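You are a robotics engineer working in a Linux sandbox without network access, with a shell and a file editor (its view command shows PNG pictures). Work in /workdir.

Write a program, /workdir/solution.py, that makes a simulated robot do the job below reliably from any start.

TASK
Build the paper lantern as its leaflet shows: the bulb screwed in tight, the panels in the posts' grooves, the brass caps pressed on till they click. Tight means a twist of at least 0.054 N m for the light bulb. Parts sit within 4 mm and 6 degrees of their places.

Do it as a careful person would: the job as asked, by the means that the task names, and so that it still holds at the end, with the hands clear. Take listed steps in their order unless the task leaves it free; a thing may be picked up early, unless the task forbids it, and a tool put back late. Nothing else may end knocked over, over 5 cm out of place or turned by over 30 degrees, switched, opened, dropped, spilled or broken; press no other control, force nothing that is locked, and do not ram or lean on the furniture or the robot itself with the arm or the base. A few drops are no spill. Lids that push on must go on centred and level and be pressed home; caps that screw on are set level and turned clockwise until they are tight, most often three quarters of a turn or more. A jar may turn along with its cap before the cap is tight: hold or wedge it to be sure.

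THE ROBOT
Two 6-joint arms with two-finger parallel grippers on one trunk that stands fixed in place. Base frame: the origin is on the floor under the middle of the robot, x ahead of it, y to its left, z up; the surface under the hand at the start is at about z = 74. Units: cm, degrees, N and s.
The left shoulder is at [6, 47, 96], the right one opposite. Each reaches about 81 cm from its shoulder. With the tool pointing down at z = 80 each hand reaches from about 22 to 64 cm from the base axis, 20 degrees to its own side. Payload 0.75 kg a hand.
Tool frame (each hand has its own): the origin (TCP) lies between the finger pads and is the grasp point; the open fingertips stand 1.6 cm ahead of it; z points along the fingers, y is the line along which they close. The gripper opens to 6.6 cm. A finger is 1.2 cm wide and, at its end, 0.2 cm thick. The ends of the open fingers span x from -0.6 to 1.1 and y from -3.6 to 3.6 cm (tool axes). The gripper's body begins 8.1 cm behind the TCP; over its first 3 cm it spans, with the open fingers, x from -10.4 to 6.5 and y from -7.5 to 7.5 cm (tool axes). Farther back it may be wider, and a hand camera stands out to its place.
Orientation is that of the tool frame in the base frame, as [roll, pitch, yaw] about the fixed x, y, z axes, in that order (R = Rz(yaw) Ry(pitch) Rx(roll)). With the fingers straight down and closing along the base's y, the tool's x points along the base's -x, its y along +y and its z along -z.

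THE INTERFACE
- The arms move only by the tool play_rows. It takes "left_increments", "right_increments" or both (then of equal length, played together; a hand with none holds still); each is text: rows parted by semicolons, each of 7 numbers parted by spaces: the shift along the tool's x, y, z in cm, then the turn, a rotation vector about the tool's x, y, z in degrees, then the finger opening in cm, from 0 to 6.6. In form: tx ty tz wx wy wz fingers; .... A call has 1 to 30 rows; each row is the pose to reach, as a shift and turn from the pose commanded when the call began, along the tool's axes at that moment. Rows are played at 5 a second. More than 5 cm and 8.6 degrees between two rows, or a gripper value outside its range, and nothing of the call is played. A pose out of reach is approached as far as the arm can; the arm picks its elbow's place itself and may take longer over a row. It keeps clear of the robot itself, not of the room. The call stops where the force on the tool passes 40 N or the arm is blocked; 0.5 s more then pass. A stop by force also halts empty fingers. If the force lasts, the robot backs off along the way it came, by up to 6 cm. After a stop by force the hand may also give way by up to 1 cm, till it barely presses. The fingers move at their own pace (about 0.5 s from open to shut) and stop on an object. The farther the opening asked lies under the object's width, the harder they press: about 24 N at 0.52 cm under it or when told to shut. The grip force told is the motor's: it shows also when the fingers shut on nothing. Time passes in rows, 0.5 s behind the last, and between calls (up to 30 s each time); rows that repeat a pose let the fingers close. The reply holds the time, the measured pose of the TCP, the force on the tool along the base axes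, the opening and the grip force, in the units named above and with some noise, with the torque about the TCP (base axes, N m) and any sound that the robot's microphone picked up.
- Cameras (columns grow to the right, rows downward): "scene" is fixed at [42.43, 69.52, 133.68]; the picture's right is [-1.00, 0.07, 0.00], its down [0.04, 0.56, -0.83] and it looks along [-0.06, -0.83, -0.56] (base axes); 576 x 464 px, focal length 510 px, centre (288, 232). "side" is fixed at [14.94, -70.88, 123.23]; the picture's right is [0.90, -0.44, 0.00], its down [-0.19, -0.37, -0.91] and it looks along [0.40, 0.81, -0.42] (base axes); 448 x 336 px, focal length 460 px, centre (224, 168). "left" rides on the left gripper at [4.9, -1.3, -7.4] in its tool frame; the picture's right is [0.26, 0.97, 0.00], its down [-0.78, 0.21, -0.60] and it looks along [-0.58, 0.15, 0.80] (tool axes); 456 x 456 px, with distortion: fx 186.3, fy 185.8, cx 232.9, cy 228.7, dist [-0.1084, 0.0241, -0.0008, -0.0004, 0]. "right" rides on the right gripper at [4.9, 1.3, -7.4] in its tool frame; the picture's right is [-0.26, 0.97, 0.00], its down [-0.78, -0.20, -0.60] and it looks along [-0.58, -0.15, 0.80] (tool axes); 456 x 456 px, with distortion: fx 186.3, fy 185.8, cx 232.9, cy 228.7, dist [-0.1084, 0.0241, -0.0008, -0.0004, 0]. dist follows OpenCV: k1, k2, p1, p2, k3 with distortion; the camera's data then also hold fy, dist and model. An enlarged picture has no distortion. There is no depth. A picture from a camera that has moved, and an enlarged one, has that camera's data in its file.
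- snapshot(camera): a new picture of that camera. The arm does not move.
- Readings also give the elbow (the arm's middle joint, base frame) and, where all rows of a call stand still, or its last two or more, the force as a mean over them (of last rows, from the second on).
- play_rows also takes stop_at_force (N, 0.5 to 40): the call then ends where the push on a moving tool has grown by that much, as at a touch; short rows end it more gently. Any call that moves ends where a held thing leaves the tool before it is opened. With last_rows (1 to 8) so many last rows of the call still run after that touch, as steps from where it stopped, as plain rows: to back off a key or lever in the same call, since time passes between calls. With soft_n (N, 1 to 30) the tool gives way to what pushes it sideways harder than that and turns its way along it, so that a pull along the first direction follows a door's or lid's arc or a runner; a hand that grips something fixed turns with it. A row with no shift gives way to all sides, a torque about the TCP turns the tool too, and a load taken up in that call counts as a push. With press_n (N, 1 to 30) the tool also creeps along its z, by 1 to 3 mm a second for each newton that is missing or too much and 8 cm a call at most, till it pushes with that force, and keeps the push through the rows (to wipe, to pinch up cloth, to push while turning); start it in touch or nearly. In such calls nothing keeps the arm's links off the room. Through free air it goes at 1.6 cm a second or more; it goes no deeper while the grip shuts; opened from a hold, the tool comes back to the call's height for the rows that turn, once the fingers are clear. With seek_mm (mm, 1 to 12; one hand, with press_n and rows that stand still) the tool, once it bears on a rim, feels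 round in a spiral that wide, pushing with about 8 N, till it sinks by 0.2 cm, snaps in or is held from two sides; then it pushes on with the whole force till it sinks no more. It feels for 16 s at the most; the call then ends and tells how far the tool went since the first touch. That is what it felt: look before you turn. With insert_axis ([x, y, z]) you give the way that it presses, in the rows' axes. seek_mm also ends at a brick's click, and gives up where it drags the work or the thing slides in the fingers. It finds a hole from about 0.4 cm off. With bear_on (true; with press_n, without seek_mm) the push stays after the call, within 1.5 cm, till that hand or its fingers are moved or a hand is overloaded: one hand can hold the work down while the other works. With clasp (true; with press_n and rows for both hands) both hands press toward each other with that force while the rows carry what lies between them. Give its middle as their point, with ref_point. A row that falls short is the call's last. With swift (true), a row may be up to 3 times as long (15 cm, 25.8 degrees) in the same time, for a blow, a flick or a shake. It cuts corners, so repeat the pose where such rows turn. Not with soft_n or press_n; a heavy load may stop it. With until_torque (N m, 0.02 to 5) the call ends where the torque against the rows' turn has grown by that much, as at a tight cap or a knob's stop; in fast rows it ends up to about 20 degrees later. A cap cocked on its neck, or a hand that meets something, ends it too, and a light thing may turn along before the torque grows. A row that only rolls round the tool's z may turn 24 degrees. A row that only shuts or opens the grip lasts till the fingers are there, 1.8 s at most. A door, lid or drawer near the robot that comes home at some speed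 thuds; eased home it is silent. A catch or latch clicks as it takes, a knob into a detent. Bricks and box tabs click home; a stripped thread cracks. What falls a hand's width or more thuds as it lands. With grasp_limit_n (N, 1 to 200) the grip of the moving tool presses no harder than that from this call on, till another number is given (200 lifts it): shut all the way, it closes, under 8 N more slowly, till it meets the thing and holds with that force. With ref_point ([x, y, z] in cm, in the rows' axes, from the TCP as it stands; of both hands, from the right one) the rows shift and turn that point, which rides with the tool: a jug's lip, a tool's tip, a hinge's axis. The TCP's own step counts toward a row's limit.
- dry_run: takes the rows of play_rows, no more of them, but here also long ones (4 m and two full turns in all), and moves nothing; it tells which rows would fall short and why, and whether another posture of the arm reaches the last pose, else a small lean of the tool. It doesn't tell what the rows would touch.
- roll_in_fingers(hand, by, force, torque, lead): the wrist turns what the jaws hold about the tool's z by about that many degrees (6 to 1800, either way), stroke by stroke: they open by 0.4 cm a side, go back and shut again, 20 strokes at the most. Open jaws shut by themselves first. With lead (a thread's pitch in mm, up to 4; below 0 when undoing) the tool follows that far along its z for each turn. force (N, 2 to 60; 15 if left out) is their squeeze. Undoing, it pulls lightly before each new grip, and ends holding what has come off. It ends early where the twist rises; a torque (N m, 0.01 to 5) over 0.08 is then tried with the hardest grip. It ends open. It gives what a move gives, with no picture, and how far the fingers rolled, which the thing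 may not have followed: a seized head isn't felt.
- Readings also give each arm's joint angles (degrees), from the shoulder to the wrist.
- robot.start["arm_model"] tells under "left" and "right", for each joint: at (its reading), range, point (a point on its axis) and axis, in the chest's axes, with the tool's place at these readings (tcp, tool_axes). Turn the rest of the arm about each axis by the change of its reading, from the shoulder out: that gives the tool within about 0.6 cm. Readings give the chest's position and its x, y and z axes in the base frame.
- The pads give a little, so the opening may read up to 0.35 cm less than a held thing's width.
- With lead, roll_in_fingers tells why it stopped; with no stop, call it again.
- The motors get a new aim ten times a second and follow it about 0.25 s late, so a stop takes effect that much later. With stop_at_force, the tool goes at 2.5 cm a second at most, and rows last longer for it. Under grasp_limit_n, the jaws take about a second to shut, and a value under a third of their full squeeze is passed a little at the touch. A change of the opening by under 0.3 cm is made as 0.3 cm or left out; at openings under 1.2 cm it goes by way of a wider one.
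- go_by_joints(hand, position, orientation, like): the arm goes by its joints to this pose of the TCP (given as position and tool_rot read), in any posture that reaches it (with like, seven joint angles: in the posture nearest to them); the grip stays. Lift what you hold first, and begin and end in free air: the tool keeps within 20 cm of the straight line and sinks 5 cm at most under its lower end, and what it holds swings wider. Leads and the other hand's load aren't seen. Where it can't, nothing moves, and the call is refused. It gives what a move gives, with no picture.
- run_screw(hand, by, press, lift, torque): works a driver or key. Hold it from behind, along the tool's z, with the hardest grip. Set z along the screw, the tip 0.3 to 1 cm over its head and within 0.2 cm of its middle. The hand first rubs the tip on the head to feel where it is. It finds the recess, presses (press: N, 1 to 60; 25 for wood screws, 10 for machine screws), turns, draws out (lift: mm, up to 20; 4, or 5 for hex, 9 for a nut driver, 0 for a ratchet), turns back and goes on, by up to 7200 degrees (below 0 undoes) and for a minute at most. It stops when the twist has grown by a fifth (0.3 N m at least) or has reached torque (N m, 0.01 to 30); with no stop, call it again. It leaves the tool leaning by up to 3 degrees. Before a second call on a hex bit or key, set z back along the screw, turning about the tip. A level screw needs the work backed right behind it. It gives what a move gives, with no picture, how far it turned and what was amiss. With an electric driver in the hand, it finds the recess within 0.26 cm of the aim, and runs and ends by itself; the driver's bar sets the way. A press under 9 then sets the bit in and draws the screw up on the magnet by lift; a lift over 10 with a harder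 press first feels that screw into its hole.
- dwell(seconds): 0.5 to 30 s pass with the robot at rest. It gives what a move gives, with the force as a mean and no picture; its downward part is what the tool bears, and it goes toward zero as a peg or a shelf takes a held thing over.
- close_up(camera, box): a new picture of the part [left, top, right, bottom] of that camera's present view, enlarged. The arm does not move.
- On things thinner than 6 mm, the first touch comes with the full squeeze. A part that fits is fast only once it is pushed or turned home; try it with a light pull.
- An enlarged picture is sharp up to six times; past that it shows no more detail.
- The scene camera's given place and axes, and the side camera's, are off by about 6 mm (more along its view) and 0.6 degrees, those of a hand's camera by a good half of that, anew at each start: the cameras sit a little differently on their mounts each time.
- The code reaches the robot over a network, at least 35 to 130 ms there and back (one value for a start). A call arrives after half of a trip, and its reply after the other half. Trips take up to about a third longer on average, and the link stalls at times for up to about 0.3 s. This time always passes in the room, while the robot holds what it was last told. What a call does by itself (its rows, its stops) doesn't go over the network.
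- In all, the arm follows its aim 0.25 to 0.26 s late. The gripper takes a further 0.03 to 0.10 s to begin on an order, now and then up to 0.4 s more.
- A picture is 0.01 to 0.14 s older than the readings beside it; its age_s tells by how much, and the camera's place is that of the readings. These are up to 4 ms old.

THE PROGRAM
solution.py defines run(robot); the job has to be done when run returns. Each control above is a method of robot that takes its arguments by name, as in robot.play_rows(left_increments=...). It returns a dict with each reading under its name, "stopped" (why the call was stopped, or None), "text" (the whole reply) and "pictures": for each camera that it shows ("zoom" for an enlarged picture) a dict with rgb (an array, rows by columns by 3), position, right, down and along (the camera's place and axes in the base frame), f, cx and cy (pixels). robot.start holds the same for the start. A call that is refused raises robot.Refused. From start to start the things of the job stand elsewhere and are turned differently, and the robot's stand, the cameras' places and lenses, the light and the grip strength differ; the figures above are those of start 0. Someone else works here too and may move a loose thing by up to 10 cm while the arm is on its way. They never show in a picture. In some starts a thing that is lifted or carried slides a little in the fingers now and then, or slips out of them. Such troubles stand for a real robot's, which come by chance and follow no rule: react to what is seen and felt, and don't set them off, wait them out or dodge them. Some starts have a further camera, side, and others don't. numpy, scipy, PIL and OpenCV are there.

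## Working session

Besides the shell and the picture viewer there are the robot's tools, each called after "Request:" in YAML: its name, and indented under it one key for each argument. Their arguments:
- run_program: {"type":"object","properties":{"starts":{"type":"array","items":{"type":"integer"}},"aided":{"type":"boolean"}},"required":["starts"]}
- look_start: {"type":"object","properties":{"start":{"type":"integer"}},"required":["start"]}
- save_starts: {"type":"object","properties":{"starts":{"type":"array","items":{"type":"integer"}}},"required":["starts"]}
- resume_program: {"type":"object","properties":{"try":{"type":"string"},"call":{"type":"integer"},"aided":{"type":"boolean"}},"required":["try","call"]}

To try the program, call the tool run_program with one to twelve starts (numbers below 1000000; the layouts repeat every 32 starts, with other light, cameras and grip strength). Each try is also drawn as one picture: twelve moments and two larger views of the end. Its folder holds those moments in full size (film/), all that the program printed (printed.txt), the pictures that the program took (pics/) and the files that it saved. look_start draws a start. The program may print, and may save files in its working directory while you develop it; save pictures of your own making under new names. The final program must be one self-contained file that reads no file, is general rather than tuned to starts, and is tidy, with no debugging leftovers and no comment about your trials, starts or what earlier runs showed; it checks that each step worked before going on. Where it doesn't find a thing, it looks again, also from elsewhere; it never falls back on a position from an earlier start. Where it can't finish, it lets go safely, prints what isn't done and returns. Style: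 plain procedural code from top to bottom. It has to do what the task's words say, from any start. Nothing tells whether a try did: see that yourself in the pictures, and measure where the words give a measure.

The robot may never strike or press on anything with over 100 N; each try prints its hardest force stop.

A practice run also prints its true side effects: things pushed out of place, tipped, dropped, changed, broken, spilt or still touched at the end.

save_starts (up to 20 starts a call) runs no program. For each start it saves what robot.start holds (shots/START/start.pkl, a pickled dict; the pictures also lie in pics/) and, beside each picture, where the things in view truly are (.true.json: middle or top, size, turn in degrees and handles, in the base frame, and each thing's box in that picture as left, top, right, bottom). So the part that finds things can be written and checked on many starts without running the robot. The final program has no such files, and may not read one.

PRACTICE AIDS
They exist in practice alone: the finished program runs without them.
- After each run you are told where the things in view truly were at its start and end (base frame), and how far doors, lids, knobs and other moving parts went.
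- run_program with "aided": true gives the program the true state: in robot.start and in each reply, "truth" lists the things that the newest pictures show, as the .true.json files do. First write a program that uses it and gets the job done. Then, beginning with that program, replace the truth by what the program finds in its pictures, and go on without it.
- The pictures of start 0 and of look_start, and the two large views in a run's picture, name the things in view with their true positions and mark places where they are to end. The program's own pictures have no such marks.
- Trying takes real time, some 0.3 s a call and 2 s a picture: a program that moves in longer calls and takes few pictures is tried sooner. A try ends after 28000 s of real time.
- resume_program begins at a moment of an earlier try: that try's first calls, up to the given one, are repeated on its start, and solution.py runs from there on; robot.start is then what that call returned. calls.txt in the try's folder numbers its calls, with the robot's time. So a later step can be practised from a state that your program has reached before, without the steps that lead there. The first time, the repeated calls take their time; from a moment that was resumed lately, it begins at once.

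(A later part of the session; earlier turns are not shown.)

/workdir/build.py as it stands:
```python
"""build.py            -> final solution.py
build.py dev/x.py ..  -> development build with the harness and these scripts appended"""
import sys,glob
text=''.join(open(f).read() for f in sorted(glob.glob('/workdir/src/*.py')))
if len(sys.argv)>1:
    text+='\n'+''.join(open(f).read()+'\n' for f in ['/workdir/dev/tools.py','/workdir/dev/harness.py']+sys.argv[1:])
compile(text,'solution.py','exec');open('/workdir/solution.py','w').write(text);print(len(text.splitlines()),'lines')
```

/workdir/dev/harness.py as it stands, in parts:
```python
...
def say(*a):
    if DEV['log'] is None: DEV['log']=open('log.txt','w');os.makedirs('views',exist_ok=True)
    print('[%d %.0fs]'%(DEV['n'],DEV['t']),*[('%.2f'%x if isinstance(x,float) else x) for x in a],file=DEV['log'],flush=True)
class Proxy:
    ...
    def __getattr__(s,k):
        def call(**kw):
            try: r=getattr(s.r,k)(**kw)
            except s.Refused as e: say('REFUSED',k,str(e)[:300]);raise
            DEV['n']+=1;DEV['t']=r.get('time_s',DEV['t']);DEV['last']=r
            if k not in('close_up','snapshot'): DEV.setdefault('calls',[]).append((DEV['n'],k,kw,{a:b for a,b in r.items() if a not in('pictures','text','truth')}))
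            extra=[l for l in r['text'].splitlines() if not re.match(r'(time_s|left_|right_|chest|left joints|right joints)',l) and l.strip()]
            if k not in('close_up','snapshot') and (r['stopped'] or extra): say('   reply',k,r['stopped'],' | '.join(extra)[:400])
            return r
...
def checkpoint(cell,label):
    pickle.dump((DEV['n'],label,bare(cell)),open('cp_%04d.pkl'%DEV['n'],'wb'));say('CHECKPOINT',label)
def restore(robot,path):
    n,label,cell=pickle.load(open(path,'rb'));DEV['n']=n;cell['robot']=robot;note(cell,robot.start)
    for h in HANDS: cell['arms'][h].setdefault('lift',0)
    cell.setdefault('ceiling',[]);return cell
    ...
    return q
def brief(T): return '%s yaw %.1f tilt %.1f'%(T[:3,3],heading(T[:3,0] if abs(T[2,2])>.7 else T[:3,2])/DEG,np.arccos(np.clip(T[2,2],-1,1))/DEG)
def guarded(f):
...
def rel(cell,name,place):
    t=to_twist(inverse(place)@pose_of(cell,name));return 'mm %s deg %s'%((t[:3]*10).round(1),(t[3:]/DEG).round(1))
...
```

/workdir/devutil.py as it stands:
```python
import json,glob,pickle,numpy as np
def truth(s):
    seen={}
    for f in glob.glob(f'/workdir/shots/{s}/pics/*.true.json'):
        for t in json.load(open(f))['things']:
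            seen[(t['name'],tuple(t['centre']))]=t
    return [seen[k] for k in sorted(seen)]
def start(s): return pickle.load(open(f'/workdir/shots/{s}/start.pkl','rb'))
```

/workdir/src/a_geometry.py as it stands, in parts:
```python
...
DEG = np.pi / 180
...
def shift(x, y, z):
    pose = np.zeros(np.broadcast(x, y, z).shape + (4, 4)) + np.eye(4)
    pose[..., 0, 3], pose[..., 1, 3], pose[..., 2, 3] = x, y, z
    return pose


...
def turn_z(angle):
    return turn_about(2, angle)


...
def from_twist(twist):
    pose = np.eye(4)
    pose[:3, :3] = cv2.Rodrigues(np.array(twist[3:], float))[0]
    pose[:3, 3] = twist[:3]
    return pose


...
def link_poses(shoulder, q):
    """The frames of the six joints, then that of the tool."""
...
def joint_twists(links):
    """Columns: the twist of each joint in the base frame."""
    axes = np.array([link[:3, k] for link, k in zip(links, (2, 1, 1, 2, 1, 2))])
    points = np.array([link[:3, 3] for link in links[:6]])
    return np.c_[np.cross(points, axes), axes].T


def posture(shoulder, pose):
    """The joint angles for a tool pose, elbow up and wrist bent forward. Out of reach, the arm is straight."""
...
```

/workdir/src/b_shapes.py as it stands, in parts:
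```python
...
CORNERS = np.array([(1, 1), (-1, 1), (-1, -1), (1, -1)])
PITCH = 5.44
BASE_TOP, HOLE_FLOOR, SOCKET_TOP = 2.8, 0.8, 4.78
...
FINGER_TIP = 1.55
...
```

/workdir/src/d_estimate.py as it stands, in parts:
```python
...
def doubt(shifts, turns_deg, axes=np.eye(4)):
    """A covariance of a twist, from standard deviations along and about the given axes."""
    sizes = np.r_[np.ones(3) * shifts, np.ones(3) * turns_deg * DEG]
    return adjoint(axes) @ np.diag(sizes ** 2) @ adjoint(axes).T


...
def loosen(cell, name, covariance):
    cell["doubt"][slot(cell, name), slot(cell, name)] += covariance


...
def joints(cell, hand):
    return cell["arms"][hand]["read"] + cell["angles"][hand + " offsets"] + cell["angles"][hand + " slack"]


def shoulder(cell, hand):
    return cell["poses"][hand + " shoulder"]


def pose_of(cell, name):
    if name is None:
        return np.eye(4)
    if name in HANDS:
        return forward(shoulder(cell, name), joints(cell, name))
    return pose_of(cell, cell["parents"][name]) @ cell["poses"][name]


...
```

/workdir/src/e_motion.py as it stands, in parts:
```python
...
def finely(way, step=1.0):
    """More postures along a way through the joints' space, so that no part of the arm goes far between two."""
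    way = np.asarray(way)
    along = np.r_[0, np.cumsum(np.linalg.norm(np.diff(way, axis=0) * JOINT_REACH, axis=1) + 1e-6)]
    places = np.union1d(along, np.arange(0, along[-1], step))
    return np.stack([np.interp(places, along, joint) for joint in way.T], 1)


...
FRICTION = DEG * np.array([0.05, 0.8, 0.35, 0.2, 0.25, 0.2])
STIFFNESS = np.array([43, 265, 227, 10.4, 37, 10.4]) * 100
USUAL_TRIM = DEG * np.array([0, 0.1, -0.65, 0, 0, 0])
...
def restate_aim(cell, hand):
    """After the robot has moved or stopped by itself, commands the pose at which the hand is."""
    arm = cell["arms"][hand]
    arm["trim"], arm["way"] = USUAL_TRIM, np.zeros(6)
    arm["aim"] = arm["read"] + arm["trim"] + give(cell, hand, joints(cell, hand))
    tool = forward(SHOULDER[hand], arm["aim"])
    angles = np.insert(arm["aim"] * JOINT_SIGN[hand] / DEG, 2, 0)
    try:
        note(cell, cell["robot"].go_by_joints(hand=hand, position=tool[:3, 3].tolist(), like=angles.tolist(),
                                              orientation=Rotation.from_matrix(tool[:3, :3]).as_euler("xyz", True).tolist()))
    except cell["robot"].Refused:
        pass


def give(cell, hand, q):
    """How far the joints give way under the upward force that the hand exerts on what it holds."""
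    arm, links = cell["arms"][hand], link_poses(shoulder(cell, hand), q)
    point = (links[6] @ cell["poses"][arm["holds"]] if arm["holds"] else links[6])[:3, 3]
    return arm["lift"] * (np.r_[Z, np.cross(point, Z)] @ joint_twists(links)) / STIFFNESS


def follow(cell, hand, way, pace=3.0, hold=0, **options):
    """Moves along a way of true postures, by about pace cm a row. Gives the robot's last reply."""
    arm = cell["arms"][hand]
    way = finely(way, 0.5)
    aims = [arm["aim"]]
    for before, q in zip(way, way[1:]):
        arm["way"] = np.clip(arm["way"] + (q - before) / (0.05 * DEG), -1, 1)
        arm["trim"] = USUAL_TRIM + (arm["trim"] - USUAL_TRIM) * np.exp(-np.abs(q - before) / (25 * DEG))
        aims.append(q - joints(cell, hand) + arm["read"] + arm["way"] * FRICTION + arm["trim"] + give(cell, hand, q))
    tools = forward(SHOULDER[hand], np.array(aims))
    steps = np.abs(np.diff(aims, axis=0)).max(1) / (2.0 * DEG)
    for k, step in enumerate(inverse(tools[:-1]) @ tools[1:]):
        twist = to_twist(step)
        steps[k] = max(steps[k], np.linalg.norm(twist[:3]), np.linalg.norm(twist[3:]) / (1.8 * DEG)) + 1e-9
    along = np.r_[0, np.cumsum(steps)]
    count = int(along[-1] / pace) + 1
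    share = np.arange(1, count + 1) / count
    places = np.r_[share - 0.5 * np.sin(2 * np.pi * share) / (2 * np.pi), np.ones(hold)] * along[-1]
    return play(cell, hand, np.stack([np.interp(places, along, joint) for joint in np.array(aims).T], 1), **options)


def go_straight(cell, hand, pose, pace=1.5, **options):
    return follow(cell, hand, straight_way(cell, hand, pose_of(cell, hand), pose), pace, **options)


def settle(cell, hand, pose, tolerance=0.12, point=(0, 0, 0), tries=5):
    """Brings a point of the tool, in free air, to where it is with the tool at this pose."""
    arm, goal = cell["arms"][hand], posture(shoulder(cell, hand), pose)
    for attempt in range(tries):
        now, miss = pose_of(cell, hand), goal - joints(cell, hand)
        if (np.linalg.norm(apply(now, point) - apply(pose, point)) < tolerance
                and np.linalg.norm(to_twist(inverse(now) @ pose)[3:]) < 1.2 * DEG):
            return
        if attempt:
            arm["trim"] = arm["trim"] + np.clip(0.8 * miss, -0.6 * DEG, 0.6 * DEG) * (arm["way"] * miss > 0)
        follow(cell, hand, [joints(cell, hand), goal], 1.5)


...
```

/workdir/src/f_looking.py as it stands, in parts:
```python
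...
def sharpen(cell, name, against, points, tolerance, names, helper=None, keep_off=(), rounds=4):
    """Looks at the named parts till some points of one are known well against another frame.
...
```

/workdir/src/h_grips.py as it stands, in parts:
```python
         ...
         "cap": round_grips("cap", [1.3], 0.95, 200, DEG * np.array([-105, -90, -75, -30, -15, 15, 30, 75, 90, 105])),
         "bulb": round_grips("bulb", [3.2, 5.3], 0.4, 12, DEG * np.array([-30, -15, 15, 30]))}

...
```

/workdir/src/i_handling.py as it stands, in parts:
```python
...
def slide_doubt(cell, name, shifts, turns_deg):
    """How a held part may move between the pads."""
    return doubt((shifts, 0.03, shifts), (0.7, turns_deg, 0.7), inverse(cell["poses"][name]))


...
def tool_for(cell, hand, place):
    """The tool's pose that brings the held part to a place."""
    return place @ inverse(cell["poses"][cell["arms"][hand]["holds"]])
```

```bash
cd /workdir && grep -v "joints allow a turn about the tool's z of: \[[-0-9., ]*\]$" runs/011_start0/log.txt | cut -c1-260; grep "joints allow" runs/011_start0/log.txt | grep -v "None left joints allow[^|]*$" | grep -v "None right joints allow[^|]*$" | cut -c1-420
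```

```text
[44 0s] base -1.17 right lean 30 az 75
[46 148s]    see 46 right base q0.63 n504 s3  [-0.04  0.06  0.05] [ 0.1  0.1 -0. ]
[57 160s] picked True 3.19 [ 18.   16.6 -15.7] [48.36 -0.09 74.09] yaw 94.3 tilt 3.3
[58 160s]    see 58 scene base q0.70 n624 s1  [ 0.08 -0.24 -0.03] [-2.2 -2.1 -0.2]
[58 160s] {'base': np.float64(0.70287227350107)} [48.59  0.01 74.05] yaw 94.0 tilt 0.3
[59 164s] [45.03  6.14 75.08] yaw 89.8 tilt 0.8
[64 168s] [45.47  6.1  75.32] yaw 89.9 tilt 0.3
[66 171s] [45.66  6.48 74.15] yaw 90.7 tilt 0.7
[69 174s]    see 69 right base q0.61 n476 s2  [ 0.17 -0.12  0.1 ] [-0.2  0.  -2.1]
[69 174s] {'base': np.float64(0.6072258577714814)} [45.56  6.44 74.  ] yaw 87.9 tilt 0.1
[69 174s] CHECKPOINT base placed
[69 174s] post 3 hole 2 -0.52 left 9.69 lean 40 az 0 lean 40 az -2
[71 180s]    see 71 left post 3 q0.81 n338 s7  [ 0.1  -0.03  0.18] [-0.2 -0.1 -0. ]
[80 190s] picked True 1.51
[82 199s] went True
[84 200s]    see 84 scene base q0.75 n382 s1  [-0.03 -0.02 -0.04] [ 0.1 -0.   0. ]
[84 200s]    see 84 scene post 3 q0.67 n280 s1  [-0.05  0.04 -0.02] [0.8 0.1 0.7]
[85 200s]    see 85 left base q0.70 n374 s4  [0.07 0.09 0.01] [ 0.1 -0.2  0.2]
[85 200s]    see 85 left post 3 q0.79 n227 s3  [-0.02  0.01  0.03] [-0.1  0.4  0. ]
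[85 200s] {'base': np.float64(0.7458085525059946), 'post 3': np.float64(0.7926059403203963)} 0.03 mm [-0.2  3.2 20.2] deg [1.5 0.1 0.5]
[85 200s] CHECKPOINT hover
[91 206s] settled mm [ 0.6  1.1 24.8] deg [ 0.  -0.2 -0.1]
[92 226s]    reply play_rows None the left tool went since the first touch: [0.16, -0.24, -0.27]
[92 226s] sought mm [-11.2  -9.2  17.6] deg [-2.7  2.1 -1.5] [ 5.2 -6.5 10. ]
[94 226s]    see 94 scene base q0.75 n386 s0  [-0.01 -0.01 -0.02] [0. 0. 0.]
[94 226s]    see 94 scene post 3 q0.60 n270 s3  [0.07 0.23 0.07] [ 2.  -0.4 -0.5]
[95 226s]    see 95 left base q0.83 n219 s1  [-0.02  0.01  0.01] [ 0.  -0.1  0.1]
[95 226s]    see 95 left post 3 q0.78 n223 s1  [ 0.08  0.03 -0.04] [ 0.1 -0.5 -0.1]
[96 226s]    see 96 side base q0.68 n352 s1  [0.01 0.01 0.01] [-0.  0. -0.]
[96 226s]    see 96 side post 3 q0.58 n91 s2  [0.01 0.02 0.  ] [-0.   0.  -0.5]
[96 226s] {'base': np.float64(0.8305874653486293), 'post 3': np.float64(0.7848431021162299)} mm [-9.5 -6.7 17.9] deg [-0.7  1.  -2.6] [45.57  6.47 74.01] yaw 88.0 tilt 0.0
[103 234s] settled mm [ 1.1 -0.2 23.7] deg [ 0.1 -0.1  0.3]
[104 253s]    reply play_rows None the left tool went since the first touch: [-0.05, -0.16, -0.26]
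[104 253s] sought mm [-9.3 -8.3 15.2] deg [-2.9  1.7  0.5] [-1.9  5.7 10.1]
[106 254s]    see 106 left base q0.78 n245 s1  [ 0.03  0.02 -0.  ] [-0.  -0.1  0. ]
[106 254s]    see 106 left post 3 q0.75 n225 s1  [0.05 0.31 0.01] [ 1.9 -0.3 -0.1]
[107 254s]    see 107 scene base q0.76 n391 s1  [-0.01 -0.03 -0.01] [ 0.   0.  -0.1]
[107 254s]    see 107 scene post 3 q0.65 n274 s7  [ 0.01 -0.16  0.23] [-0.5 -0.1 -0.2]
[108 254s]    see 108 side base q0.70 n354 s0  [ 0.  0. -0.] [-0.  0. -0.]
[108 254s]    see 108 side post 3 q0.53 n94 s1  [-0.01 -0.    0.  ] [-0.   0.  -0.4]
[108 254s] {'base': np.float64(0.7839084000701274), 'post 3': np.float64(0.7499357653937851)} mm [-9.1 -6.7 17.5] deg [-1.4  1.1 -0.6] [45.57  6.46 74.01] yaw 88.0 tilt 0.0
[115 261s] settled mm [-1.  -0.1 25.1] deg [ 0.   0.2 -0.3]
[116 280s]    reply play_rows None the left tool went since the first touch: [0.01, -0.01, -0.25]
[116 280s] sought mm [-8.1 -8.  14.6] deg [-2.8  2.2  0. ] [0.1 0.3 8.5]
[118 281s]    see 118 scene base q0.75 n392 s0  [-0.   -0.   -0.01] [0. 0. 0.]
[118 281s]    see 118 scene post 3 q0.62 n270 s1  [ 0.01  0.25 -0.05] [ 1.5 -0.  -0.1]
[119 281s]    see 119 left base q0.84 n237 s1  [ 0.02  0.02 -0.04] [ 0.  -0.1  0.1]
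[119 281s]    see 119 left post 3 q0.74 n223 s0  [-0.02 -0.    0.01] [-0.   0.2 -0. ]
[120 281s]    see 120 side base q0.69 n354 s0  [-0. -0.  0.] [-0.  0. -0.]
[120 281s]    see 120 side post 3 q0.53 n96 s4  [ 0.01 -0.01  0.06] [-0.   0.1 -0.2]
[120 281s] {'base': np.float64(0.8442314618656303), 'post 3': np.float64(0.7421164164273577)} mm [-8.8 -5.5 14.6] deg [-1.5  2.2 -0.7] [45.57  6.47 74.01] yaw 88.0 tilt 0.0
[124 286s]    see 124 left base q0.61 n552 s7  [-0.17  0.02  0.15] [-0.1  0.2 -0.1]
[124 286s]    see 124 left post 3 q0.19 n288 s0 REJECTED [-0.01 -0.    0.1 ] [0.1 0.1 0.4]
[125 286s]    see 125 scene base q0.74 n408 s0  [-0.01  0.   -0.01] [ 0. -0. -0.]
[125 286s]    see 125 scene post 3 q0.07 n387 s2 REJECTED [-0.    0.01 -0.19] [-0.8  0.1  0.1]
[125 286s] {'base': np.float64(0.735478396868158), 'post 3': 0.0} mm [-0. -0.  0.] deg [ 0. -0.  0.]
[125 286s] CHECKPOINT post in
[125 286s] post 4 hole 3 -1.43 left 12.60 lean 20 az 0 lean 20 az -92
[127 292s]    see 127 left post 4 q0.64 n299 s5  [-0.05 -0.03  0.13] [-0.  -0.2  0. ]
[135 301s] picked True 1.52
[136 308s] went True
[138 309s]    see 138 left base q0.82 n235 s0  [ 0.01 -0.    0.  ] [0.  0.1 0.2]
[138 309s]    see 138 left post 4 q0.88 n161 s1  [-0.04  0.37  0.07] [1.5 0.2 0.4]
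[139 309s]    see 139 side base q0.62 n300 s0  [-0.   -0.01 -0.  ] [ 0.  0. -0.]
[139 309s]    see 139 side post 4 q0.72 n92 s6  [ 0.05 -0.06 -0.02] [-0.1 -0.1 -0.3]
[140 309s]    see 140 scene base q0.56 n444 s2  [-0.02  0.   -0.  ] [-0.  -0.  -0.1]
[140 309s]    see 140 scene post 4 q0.56 n216 s2  [-0.02 -0.03 -0.  ] [-0.  -0.   0.1]
[140 309s] {'base': np.float64(0.8178459358543678), 'post 4': np.float64(0.8817793845620301)} 0.03 mm [ 0.3  3.1 25.4] deg [ 1.2 -0.  -0.2]
[146 315s] settled mm [ 1.7  0.1 24.2] deg [ 0.1 -0.2  0.2]
[147 333s]    reply play_rows None the left tool went since the first touch: [0.07, -0.64, -0.35]
[147 333s] sought mm [-5.2  9.9 17.5] deg [1.  1.  0.2] [ 7.4 -3.7 11.6]
[149 334s]    see 149 left base q0.80 n235 s0  [ 0.01 -0.05 -0.02] [ 0.  -0.   0.1]
[149 334s]    see 149 left post 4 q0.85 n155 s22  [ 0.25 -0.67  0.4 ] [-2.8 -1.2  0.8]
[150 334s]    see 150 side base q0.62 n299 s1  [ 0.    0.04 -0.01] [-0.  0. -0.]
[150 334s]    see 150 side post 4 q0.61 n93 s2  [-0.02  0.04 -0.01] [0.  0.  0.5]
[151 334s]    see 151 scene base q0.57 n447 s1  [-0.    0.01 -0.  ] [-0.  0. -0.]
[151 334s]    see 151 scene post 4 q0.54 n218 s8  [ 0.02 -0.03 -0.06] [-0.1 -0.1 -0.1]
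[151 334s] {'base': np.float64(0.7992635342946129), 'post 4': np.float64(0.8503168677241348)} mm [-2.1  3.4 20.8] deg [-1.9 -0.5  1.6] [45.59  6.46 74.01] yaw 88.0 tilt 0.0
[158 341s] settled mm [-0.4 -0.2 23.8] deg [-0.2  0.1 -0.1]
[159 360s]    reply play_rows None the left tool went since the first touch: [0.15, -0.28, -0.34]
[159 360s] sought mm [-8.5  9.4 17. ] deg [2.  2.1 1.6] [ 4.6 -2.8 12.6]
[161 360s]    see 161 left base q0.79 n235 s0  [ 0.01  0.   -0.01] [-0.  -0.  -0.1]
[161 360s]    see 161 left post 4 q0.87 n143 s18  [ 0.13 -0.52  0.41] [-2.4 -0.7  0.5]
[162 360s]    see 162 side base q0.64 n301 s0  [-0.01 -0.01 -0.  ] [0. 0. 0.]
[162 360s]    see 162 side post 4 q0.69 n89 s1  [-0.01  0.03 -0.02] [0.  0.  0.3]
[162 360s] {'base': np.float64(0.7855365407679908), 'post 4': np.float64(0.8728359237349421)} mm [-6.8  4.2 20.9] deg [-0.4  1.2  3. ] [45.59  6.44 74.01] yaw 88.0 tilt 0.0
[169 368s] settled mm [ 1.  -0.5 21.1] deg [-0.1 -0.3  0.2]
[170 374s]    reply play_rows stopped in row 3 (left hand): it sank and bears again, or is held from two sides; the commanded pose is now the measured one the left tool went since the first touch: [-0.08, 0.46, -1.96] | stopped in row 3 (left hand): it sank an
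[171 375s] sought mm [2.  2.  0.2] deg [ 1.8 -0.7  0.2] [-7.2  4.   5.3]
[173 376s]    see 173 left base q0.82 n127 s1  [ 0.03 -0.05  0.03] [-0.1  0.  -0.5]
[173 376s]    see 173 left post 4 q0.95 n125 s4  [-0.21 -0.05  0.08] [-0.3  1.2 -0.1]
[174 376s]    see 174 side base q0.61 n313 s2  [-0.04  0.02  0.  ] [-0.   0.   0.2]
[174 376s]    see 174 side post 4 q0.87 n108 s0  [ 0.01 -0.05 -0.  ] [-0.2 -0.   0.2]
[175 376s]    see 175 scene base q0.55 n488 s4  [-0. -0.  0.] [ 0.  -0.   0.2]
[175 376s]    see 175 scene post 4 q0.66 n116 s1  [-0.01 -0.03  0.01] [-0.1  0.  -0.1]
[175 376s] {'base': np.float64(0.8240361262746627), 'post 4': np.float64(0.946907737373703)} mm [0.1 1.1 0.6] deg [1.3 0.1 0.8] [45.6   6.45 74.01] yaw 87.8 tilt 0.0
[178 381s]    see 178 left base q0.68 n214 s2  [-0.04  0.02 -0.02] [0.1 0.  0.1]
[178 381s]    see 178 left post 4 q0.80 n196 s1  [0.02 0.01 0.06] [-0.5 -0.1  0.6]
[178 381s] {'base': np.float64(0.6807750510544855), 'post 4': np.float64(0.7975255093591767)} mm [0.2 0.  0.6] deg [-0.5 -0.1  0.6]
[178 381s] CHECKPOINT post in
[178 381s] post 1 hole 1 -0.61 right 9.69 lean 40 az 0 lean 40 az 88
[180 386s]    see 180 right post 1 q0.83 n254 s3  [0.01 0.11 0.12] [-0.   0.   1.1]
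[189 397s] picked True 1.51
[191 406s] went True
[193 408s]    see 193 scene base q0.64 n312 s0  [-0.01 -0.01 -0.  ] [ 0.  0. -0.]
[193 408s]    see 193 scene post 1 q0.86 n261 s1  [-0.   -0.28  0.05] [-1.3  0.3  0.3]
[194 408s]    see 194 right base q0.56 n286 s0  [-0.04 -0.02 -0.04] [-0.   0.1  0.1]
[194 408s]    see 194 right post 1 q0.54 n129 s1  [ 0.   -0.02 -0.01] [ 0.   0.1 -0.2]
[195 408s]    see 195 side base q0.62 n323 s1  [-0.    0.01  0.01] [-0.  0.  0.]
[195 408s]    see 195 side post 1 q0.77 n83 s6  [ 0.03 -0.03 -0.05] [ 0.2 -0.   0.3]
[195 408s] {'base': np.float64(0.6392921973346954), 'post 1': np.float64(0.856199133851941)} 0.03 mm [ 2.1  2.5 35.6] deg [-0.5  0.2  0.2]
[201 414s] settled mm [ 2.3  5.4 32.8] deg [ 0.9 -0.6 -0.2]
[202 431s]    reply play_rows None the right tool went since the first touch: [-0.05, 0.24, -0.34]
[202 431s] sought mm [-0.1  2.7 29.7] deg [-2.   0.4  1.3] [ 4.9  8.5 10.2]
[204 432s]    see 204 scene base q0.62 n322 s0  [-0.02  0.   -0.  ] [ 0.  -0.   0.1]
[204 432s]    see 204 scene post 1 q0.78 n267 s3  [0.12 0.18 0.06] [ 1.1 -0.9  0.2]
[205 432s]    see 205 right base q0.56 n290 s0  [-0.    0.01  0.01] [-0. -0. -0.]
[205 432s]    see 205 right post 1 q0.46 n129 s3  [ 0.03 -0.1  -0.08] [ 0.  -0.1  0.1]
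[206 432s]    see 206 side base q0.62 n335 s0  [ 0. -0.  0.] [ 0.  0. -0.]
[206 432s]    see 206 side post 1 q0.38 n87 s6 REJECTED [ 0.03 -0.03 -0.03] [0.1 0.  0.3]
[206 432s] {'base': np.float64(0.6206932194201913), 'post 1': np.float64(0.7761996919302044)} mm [ 1.2  4.1 29.5] deg [-0.8 -0.6  1.3] [45.59  6.44 74.  ] yaw 87.9 tilt 0.0
[213 439s] settled mm [-1.2  4.9 29. ] deg [ 0.4 -0.3  0.2]
[214 456s]    reply play_rows stopped in row 3 (right hand): it sank and bears again, or is held from two sides; the commanded pose is now the measured one the right tool went since the first touch: [-0.04, -0.47, -1.31] | stopped in row 3 (right hand): it san
[215 457s] sought mm [-6.  -5.  12.3] deg [-3.1  1.8  0.6] [-1.  -1.9  1.8]
[217 458s]    see 217 right base q0.66 n271 s0  [-0.04  0.04  0.03] [-0.1 -0.   0.1]
[217 458s]    see 217 right post 1 q0.42 n132 s9 REJECTED [ 0.23 -0.66  0.03] [-3.3 -1.1  1. ]
[218 458s]    see 218 scene base q0.75 n334 s2  [ 0.02 -0.06 -0.  ] [ 0.  0. -0.]
[218 458s]    see 218 scene post 1 q0.64 n236 s2  [-0.1  -0.23  0.06] [-1.2  0.7  0.6]
[219 458s]    see 219 side base q0.65 n331 s1  [-0.01  0.01  0.01] [-0.  0. -0.]
[219 458s]    see 219 side post 1 q0.25 n97 s11 REJECTED [ 0.04 -0.83  0.08] [-3.5 -0.1  0.2]
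[219 458s] {'base': np.float64(0.7453370554867792), 'post 1': np.float64(0.6440494723812565)} mm [-6.2 -7.6  9.6] deg [-4.5  2.4  1.3] [45.58  6.41 74.  ] yaw 87.9 tilt 0.0
[222 462s]    see 222 right base q0.68 n291 s6  [ 0.08 -0.05 -0.  ] [-0.1 -0.1  0. ]
[222 462s]    see 222 right post 1 q0.24 n247 s9 REJECTED [ 0.02 -0.    0.03] [-0.6  2.   0.2]
[223 462s]    see 223 scene base q0.73 n349 s0  [ 0. -0.  0.] [-0.  0.  0.]
[223 462s]    see 223 scene post 1 q0.10 n284 s2 REJECTED [-0.01  0.   -0.29] [-0.3  0.4  0.6]
[223 462s] {'base': np.float64(0.7296907227345171), 'post 1': 0.0} mm [ 0. -0.  0.] deg [-0.  0. -0.]
[223 462s] CHECKPOINT post in
[223 462s] post 2 hole 0 -0.13 left 9.65 lean 30 az 0 lean 30 az -92
[225 467s]    see 225 left post 2 q0.81 n209 s2  [0.02 0.05 0.1 ] [-0.1 -0.1  0.5]
[234 477s] picked True 1.52
[236 487s] went True
[238 488s]    see 238 left base q0.65 n214 s0  [ 0.   -0.03 -0.03] [0.1 0.  0. ]
[238 488s]    see 238 left post 2 q0.92 n119 s1  [ 0.05 -0.1   0.02] [-0.6 -1.1  0.1]
[239 488s]    see 239 side base q0.65 n281 s1  [0.02 0.04 0.01] [-0.   0.  -0.1]
[239 488s]    see 239 side post 2 q0.69 n134 s2  [ 0.01  0.01 -0.01] [-0.1  0.2  0.4]
[239 488s] {'base': np.float64(0.6547281898448427), 'post 2': np.float64(0.9156165464983633)} 0.03 mm [ 2.4 -4.9 23.2] deg [-1.5 -0.4 -0.1]
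[245 494s] settled mm [-0.6  1.8 24.8] deg [0.2 0.1 0.1]
[246 512s]    reply play_rows None the left tool went since the first touch: [0.02, -0.3, -0.32]
[246 512s] sought mm [ 7.8  6.4 17.5] deg [ 1.7 -1.5  0. ] [ 6.  -4.4  6.8]
[248 513s]    see 248 left base q0.71 n224 s0  [-0.   -0.07  0.01] [ 0.  0. -0.]
[248 513s]    see 248 left post 2 q0.96 n129 s17  [-0.56  0.21  0.29] [1.6 3.  0.3]
[249 513s]    see 249 side base q0.63 n287 s2  [-0.    0.06  0.  ] [ 0.  0. -0.]
[249 513s]    see 249 side post 2 q0.70 n128 s4  [-0.    0.01  0.03] [-0.2  0.6  0.5]
[249 513s] {'base': np.float64(0.7065973268460279), 'post 2': np.float64(0.9606556127964855)} mm [ 2.2  7.8 20.4] deg [3.  2.2 1. ] [45.6   6.42 74.  ] yaw 87.8 tilt 0.0
[255 520s] settled mm [ 0.1  0.5 23.8] deg [ 0.1 -0.2  0.2]
[256 538s]    reply play_rows None the left tool went since the first touch: [-0.14, -0.48, -0.33]
[256 538s] sought mm [10.2  5.4 16.5] deg [ 2.3 -1.9 -0.1] [ 4.7 -3.5 11.9]
[258 539s]    see 258 left base q0.70 n254 s0  [ 0.01 -0.02 -0.01] [0.1 0.  0.1]
[258 539s]    see 258 left post 2 q0.90 n117 s10  [-0.51  0.12  0.23] [1.  3.  0.5]
[259 539s]    see 259 side base q0.67 n286 s1  [-0.01  0.04  0.  ] [ 0.   0.  -0.1]
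[259 539s]    see 259 side post 2 q0.69 n129 s6  [-0.21 -0.03  0.12] [-0.4  2.   0.3]
[260 539s]    see 260 scene base q0.66 n300 s1  [-0.01 -0.01  0.  ] [0. 0. 0.]
[260 539s]    see 260 scene post 2 q0.91 n95 s1  [-0.01 -0.01 -0.01] [ 0.   0.1 -0.3]
[260 539s] {'base': np.float64(0.7012535031830273), 'post 2': np.float64(0.912108074607488)} mm [ 3.   5.9 19.9] deg [2.9 3.2 0.6] [45.61  6.42 74.  ] yaw 87.8 tilt 0.0
[267 547s] settled mm [-0.9  0.  23.7] deg [-0.   0.2  0. ]
[268 566s]    reply play_rows None the left tool went since the first touch: [-0.47, 0.4, -0.44]
[268 566s] sought mm [-0.1  1.4 -1.2] deg [ 2.4 -1.   1.6] [ 12.7 -10.1   5.8]
[270 566s]    see 270 left base q0.67 n208 s0  [-0.02 -0.03  0.01] [-0.1 -0.   0.3]
[270 566s]    see 270 left post 2 q0.94 n98 s3  [ 0.21 -0.06  0.11] [-0.5 -1.7  0. ]
[271 566s]    see 271 side base q0.68 n292 s3  [0.03 0.04 0.  ] [ 0.   0.  -0.3]
[271 566s]    see 271 side post 2 q0.85 n126 s2  [-0.1  -0.01  0.07] [-0.2  1.   0.1]
[272 566s]    see 272 scene base q0.78 n212 s2  [-0.    0.01  0.  ] [-0.  -0.   0.1]
[272 566s]    see 272 scene post 2 q0.90 n36 s1  [ 0.02 -0.01  0.01] [-0.   0.  -0.5]
[272 566s] {'base': np.float64(0.7829859663544269), 'post 2': np.float64(0.9417801272559048)} mm [0.8 0.5 0.6] deg [ 1.6 -1.8  1. ] [45.59  6.42 74.  ] yaw 88.0 tilt 0.0
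[275 571s]    see 275 left base q0.68 n253 s1  [-0.02 -0.02 -0.01] [ 0. -0.  0.]
[275 571s]    see 275 left post 2 q0.89 n173 s2  [ 0.   -0.    0.09] [0.5 0.7 0.2]
[276 571s]    see 276 side base q0.62 n304 s1  [-0.   -0.    0.01] [ 0.  0. -0.]
[276 571s]    see 276 side post 2 q0.82 n159 s1  [0.   0.02 0.  ] [0.  0.1 0.4]
[276 571s] {'base': np.float64(0.6845907727903546), 'post 2': np.float64(0.8940748964557017)} mm [0.1 0.1 0.9] deg [0.5 0.7 0.6]
[276 571s] CHECKPOINT post in
[276 571s] END real 880s cpu 19s
```

View /workdir/runs/011_start0/film.png

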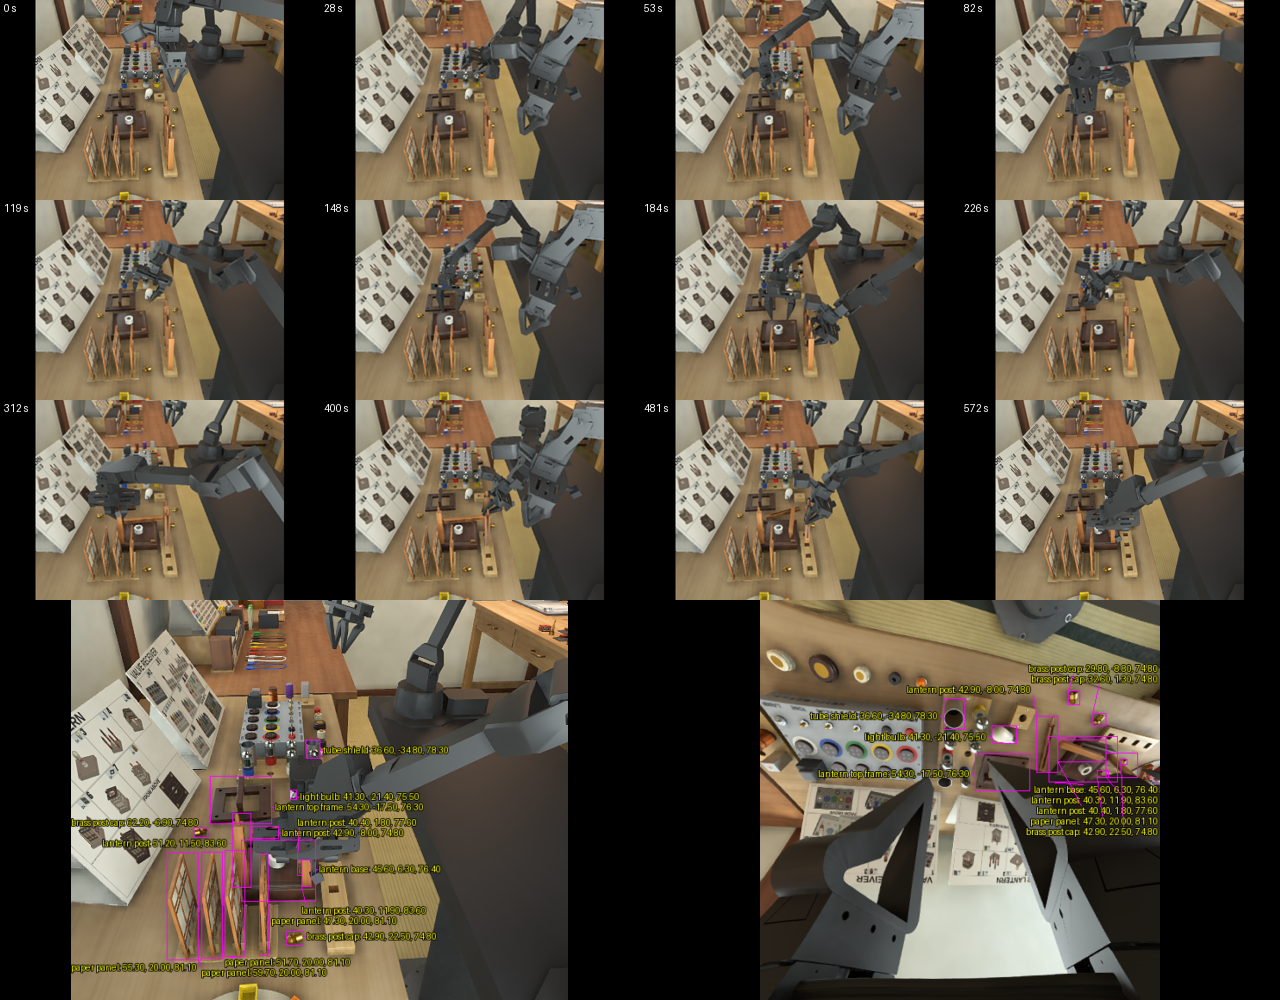

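```bash
cd /workdir && python3 - <<'E'
p='src/e_motion.py';s=open(p).read()
old=s[s.index('def give(cell'):s.index('def follow(cell')]
new='''def give(cell, hand, q, force):
    """How far the joints give way when the hand exerts a force at the foot of what it holds, or at its tips."""
    arm, links = cell["arms"][hand], link_poses(shoulder(cell, hand), q)
    point = (links[6] @ (cell["poses"][arm["holds"]] if arm["holds"] else shift(0.3, 0, FINGER_TIP)))[:3, 3]
    return np.r_[force, np.cross(point, force)] @ joint_twists(links) / STIFFNESS


'''
s=s.replace(old,new)
s=s.replace('''        aims.append(q - joints(cell, hand) + arm["read"] + arm["way"] * FRICTION + arm["trim"] + give(cell, hand, q))''','''        lag = arm["way"] * FRICTION + arm["trim"] + give(cell, hand, q, arm["lift"] * Z)
        aims.append(q - joints(cell, hand) + arm["read"] + lag)''')
s=s.replace('''give(cell, hand, joints(cell, hand))''','''give(cell, hand, joints(cell, hand), arm["lift"] * Z)''')
s=s.replace('''    arm["trim"], arm["way"] = USUAL_TRIM, np.zeros(6)
''','''    arm.update(trim=USUAL_TRIM, way=np.zeros(6), goal=joints(cell, hand))
''')
s=s.replace('''    way = finely(way, 0.5)
    aims = [arm["aim"]]''','''    way = finely(way, 0.5)
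    aims, arm["goal"] = [arm["aim"]], way[-1]''')
s=s.replace('''def settle(cell''','''def push(cell, hand, steps, pace=0.8, **options):
    """Goes on from the last goal through tool poses, each with a force that the hand exerts if it is held there."""
    qs = [posture(shoulder(cell, hand), tool) for tool, _ in steps]
    way = [q + give(cell, hand, q, force) for q, (_, force) in zip(qs, steps)]
    return follow(cell, hand, [cell["arms"][hand]["goal"]] + way, pace, **options)


def settle(cell''')
open(p,'w').write(s)
p='src/i_handling.py';s=open(p).read()
s=s.replace("(0.7, turns_deg, 0.7)","(1.2, turns_deg, 1.2)")
open(p,'w').write(s)
p='src/h_grips.py';s=open(p).read()
s=s.replace('[3.2, 5.3], 0.4','[1.0, 2.5, 3.9, 5.3], 0.4')
open(p,'w').write(s)
p='dev/harness.py';s=open(p).read()
s=s.replace("left joints|right joints)","left joints|right joints|left joints allow)").replace("and l.strip()]","and l.strip() and 'joints allow' not in l]")
s=s.replace("say('   reply',k,r['stopped'],' | '.join(extra)[:400])","say('   reply',k,(' | '.join(extra) or r['stopped'])[:300])")
s=s.replace("def brief(T)","def Q(q): return {k:v and round(float(v),2) for k,v in q.items()}\ndef brief(T)")
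open(p,'w').write(s)
E
cat > lg <<'E'
#!/bin/bash
# lg RUN [see] : the log of a run, without the ordinary sightings
for f in /workdir/runs/$1*/log.txt; do echo "== $f"; if [ -n "$2" ]; then cat $f; else awk '!/   see /||/REJECTED/' $f; fi | sed 's/np.float64//g' | cut -c1-230; done
E
chmod +x lg
cat > dev/e3.py <<'E'
def hole(cell,k): return pose_of(cell,'base')@shift(*PITCH*CORNERS[k],HOLE_FLOOR)@turn_z(np.pi+k*np.pi/2)
def tilted(place,corner,inset,height,tilt):
    v=np.r_[0.8*corner,0];ax=np.r_[-corner[1],corner[0],0]/2**.5
    return place@shift(*(v*(1-inset/.8)+height*Z))@from_twist(np.r_[0,0,0,ax*tilt])@shift(*-v)
@guarded
def run(robot):
    cell=restore(robot,'/workdir/runs/011_start0/cp_0085.pkl');h='left';name='post 3';arm=cell['arms'][h];rng=np.random.default_rng(0)
    for trial in range(12):
        corner=CORNERS[trial%4];tilt=(8,8,5)[trial//4]*DEG;F=((1.5,2.5),(0.8,1.5),(1.2,2.5))[trial//4]
        H=hole(cell,2);go_straight(cell,h,tool_for(cell,h,tilted(H,corner,.3,3,tilt)),hold=1)
        loosen(cell,name,slide_doubt(cell,name,.1,1));loosen(cell,'base',doubt((.1,.1,0),(0,0,.5)))
        sharpen(cell,name,'base',[(0,0,0)],.05,['base',name]);H=hole(cell,2);d=H[:3,:2]@corner/2**.5
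        T=tool_for(cell,h,tilted(H,corner,.3,2.4,tilt));go_straight(cell,h,T);settle(cell,h,T,.15,cell['poses'][name][:3,3],3)
        say('trial',trial,corner,F,'base',brief(pose_of(cell,'base')),'settled',rel(cell,name,tilted(H,corner,.3,2.4,tilt)))
        push(cell,h,[(tool_for(cell,h,tilted(H,corner,.3,1.85,tilt)),-F[1]*Z)]);say('  touch',rel(cell,name,H),arm['force'])
        push(cell,h,[(tool_for(cell,h,tilted(H,corner,0,1.6,tilt)),F[0]*d-F[1]*Z)]);say('  corner',rel(cell,name,H),arm['force'])
        push(cell,h,[(tool_for(cell,h,shift(0,0,1.4)@H),F[0]*d/2-F[1]*Z)]);say('  upright',rel(cell,name,H),arm['force'])
        push(cell,h,[(tool_for(cell,h,H),-F[1]*Z)]);say('  home',rel(cell,name,H),arm['force'])
        push(cell,h,[(tool_for(cell,h,shift(0,0,3)@H),0*Z)])
    checkpoint(cell,'out')
E
python3 build.py dev/e3.py
```

```text
1641 lines
```

Request:
resume_program:
  try: "011_start0"
  call: 85

```text
start 0: the program ran to its end; ended at 387 s after 153 calls; force stops 0; side effects: lantern post is still touched; picture: runs/012_start0/film.png
truly, at the start (base frame, cm): lantern base middle [49.4, 0.5, 76.4], turned 94.0 degrees; lantern post middle [35.5, 23.3, 82.8], turned -90.0 degrees; lantern post middle [35.5, 18.1, 82.8], turned 90.0 degrees; lantern post middle [35.5, 12.9, 82.8], turned 0.0 degrees; lantern post middle [35.5, 7.7, 82.8], turned -90.0 degrees; paper panel middle [47.3, 20.0, 81.1], turned -90.0 degrees; paper panel middle [51.7, 20.0, 81.1], turned -90.0 degrees; paper panel middle [55.3, 20.0, 81.1], turned -90.0 degrees; paper panel middle [59.7, 20.0, 81.1], turned -90.0 degrees; lantern top frame middle [54.3, -17.5, 76.3], turned -88.0 degrees; light bulb middle [41.3, -21.4, 75.5], turned 72.0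 degrees; brass post cap middle [32.6, 1.3, 74.8], turned -7.0 degrees; brass post cap middle [42.9, 22.5, 74.8], turned 21.0 degrees; brass post cap middle [29.8, -8.8, 74.8], turned 36.0 degrees; brass post cap middle [62.2, -6.9, 74.8], turned -163.0 degrees; yellow valve middle [36.6, -29.3, 78.2], turned -90.0 degrees
truly, at the end (base frame, cm): lantern base middle [44.8, 6.9, 76.4], turned 87.0 degrees; lantern post middle [35.5, 23.3, 82.8], turned -90.0 degrees; lantern post middle [50.9, 1.4, 86.6], turned 82.0 degrees; lantern post middle [35.5, 12.9, 82.8], turned 0.0 degrees; lantern post middle [35.5, 7.7, 82.8], turned -90.0 degrees; paper panel middle [47.3, 20.0, 81.1], turned -90.0 degrees; paper panel middle [51.7, 20.0, 81.1], turned -90.0 degrees; paper panel middle [55.3, 20.0, 81.1], turned -90.0 degrees; paper panel middle [59.7, 20.0, 81.1], turned -90.0 degrees; lantern top frame middle [54.3, -17.5, 76.3], turned -88.0 degrees; light bulb middle [41.3, -21.4, 75.5], turned 72.0 degrees; brass post cap middle [32.6, 1.3, 74.8], turned -7.0 degrees; brass post cap middle [42.9, 22.5, 74.8], turned 21.0 degrees; brass post cap middle [29.8, -8.8, 74.8], turned 36.0 degrees; brass post cap middle [62.2, -6.9, 74.8], turned -163.0 degrees; tube shield middle [36.6, -34.8, 78.3], turned 90.0 degrees
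```

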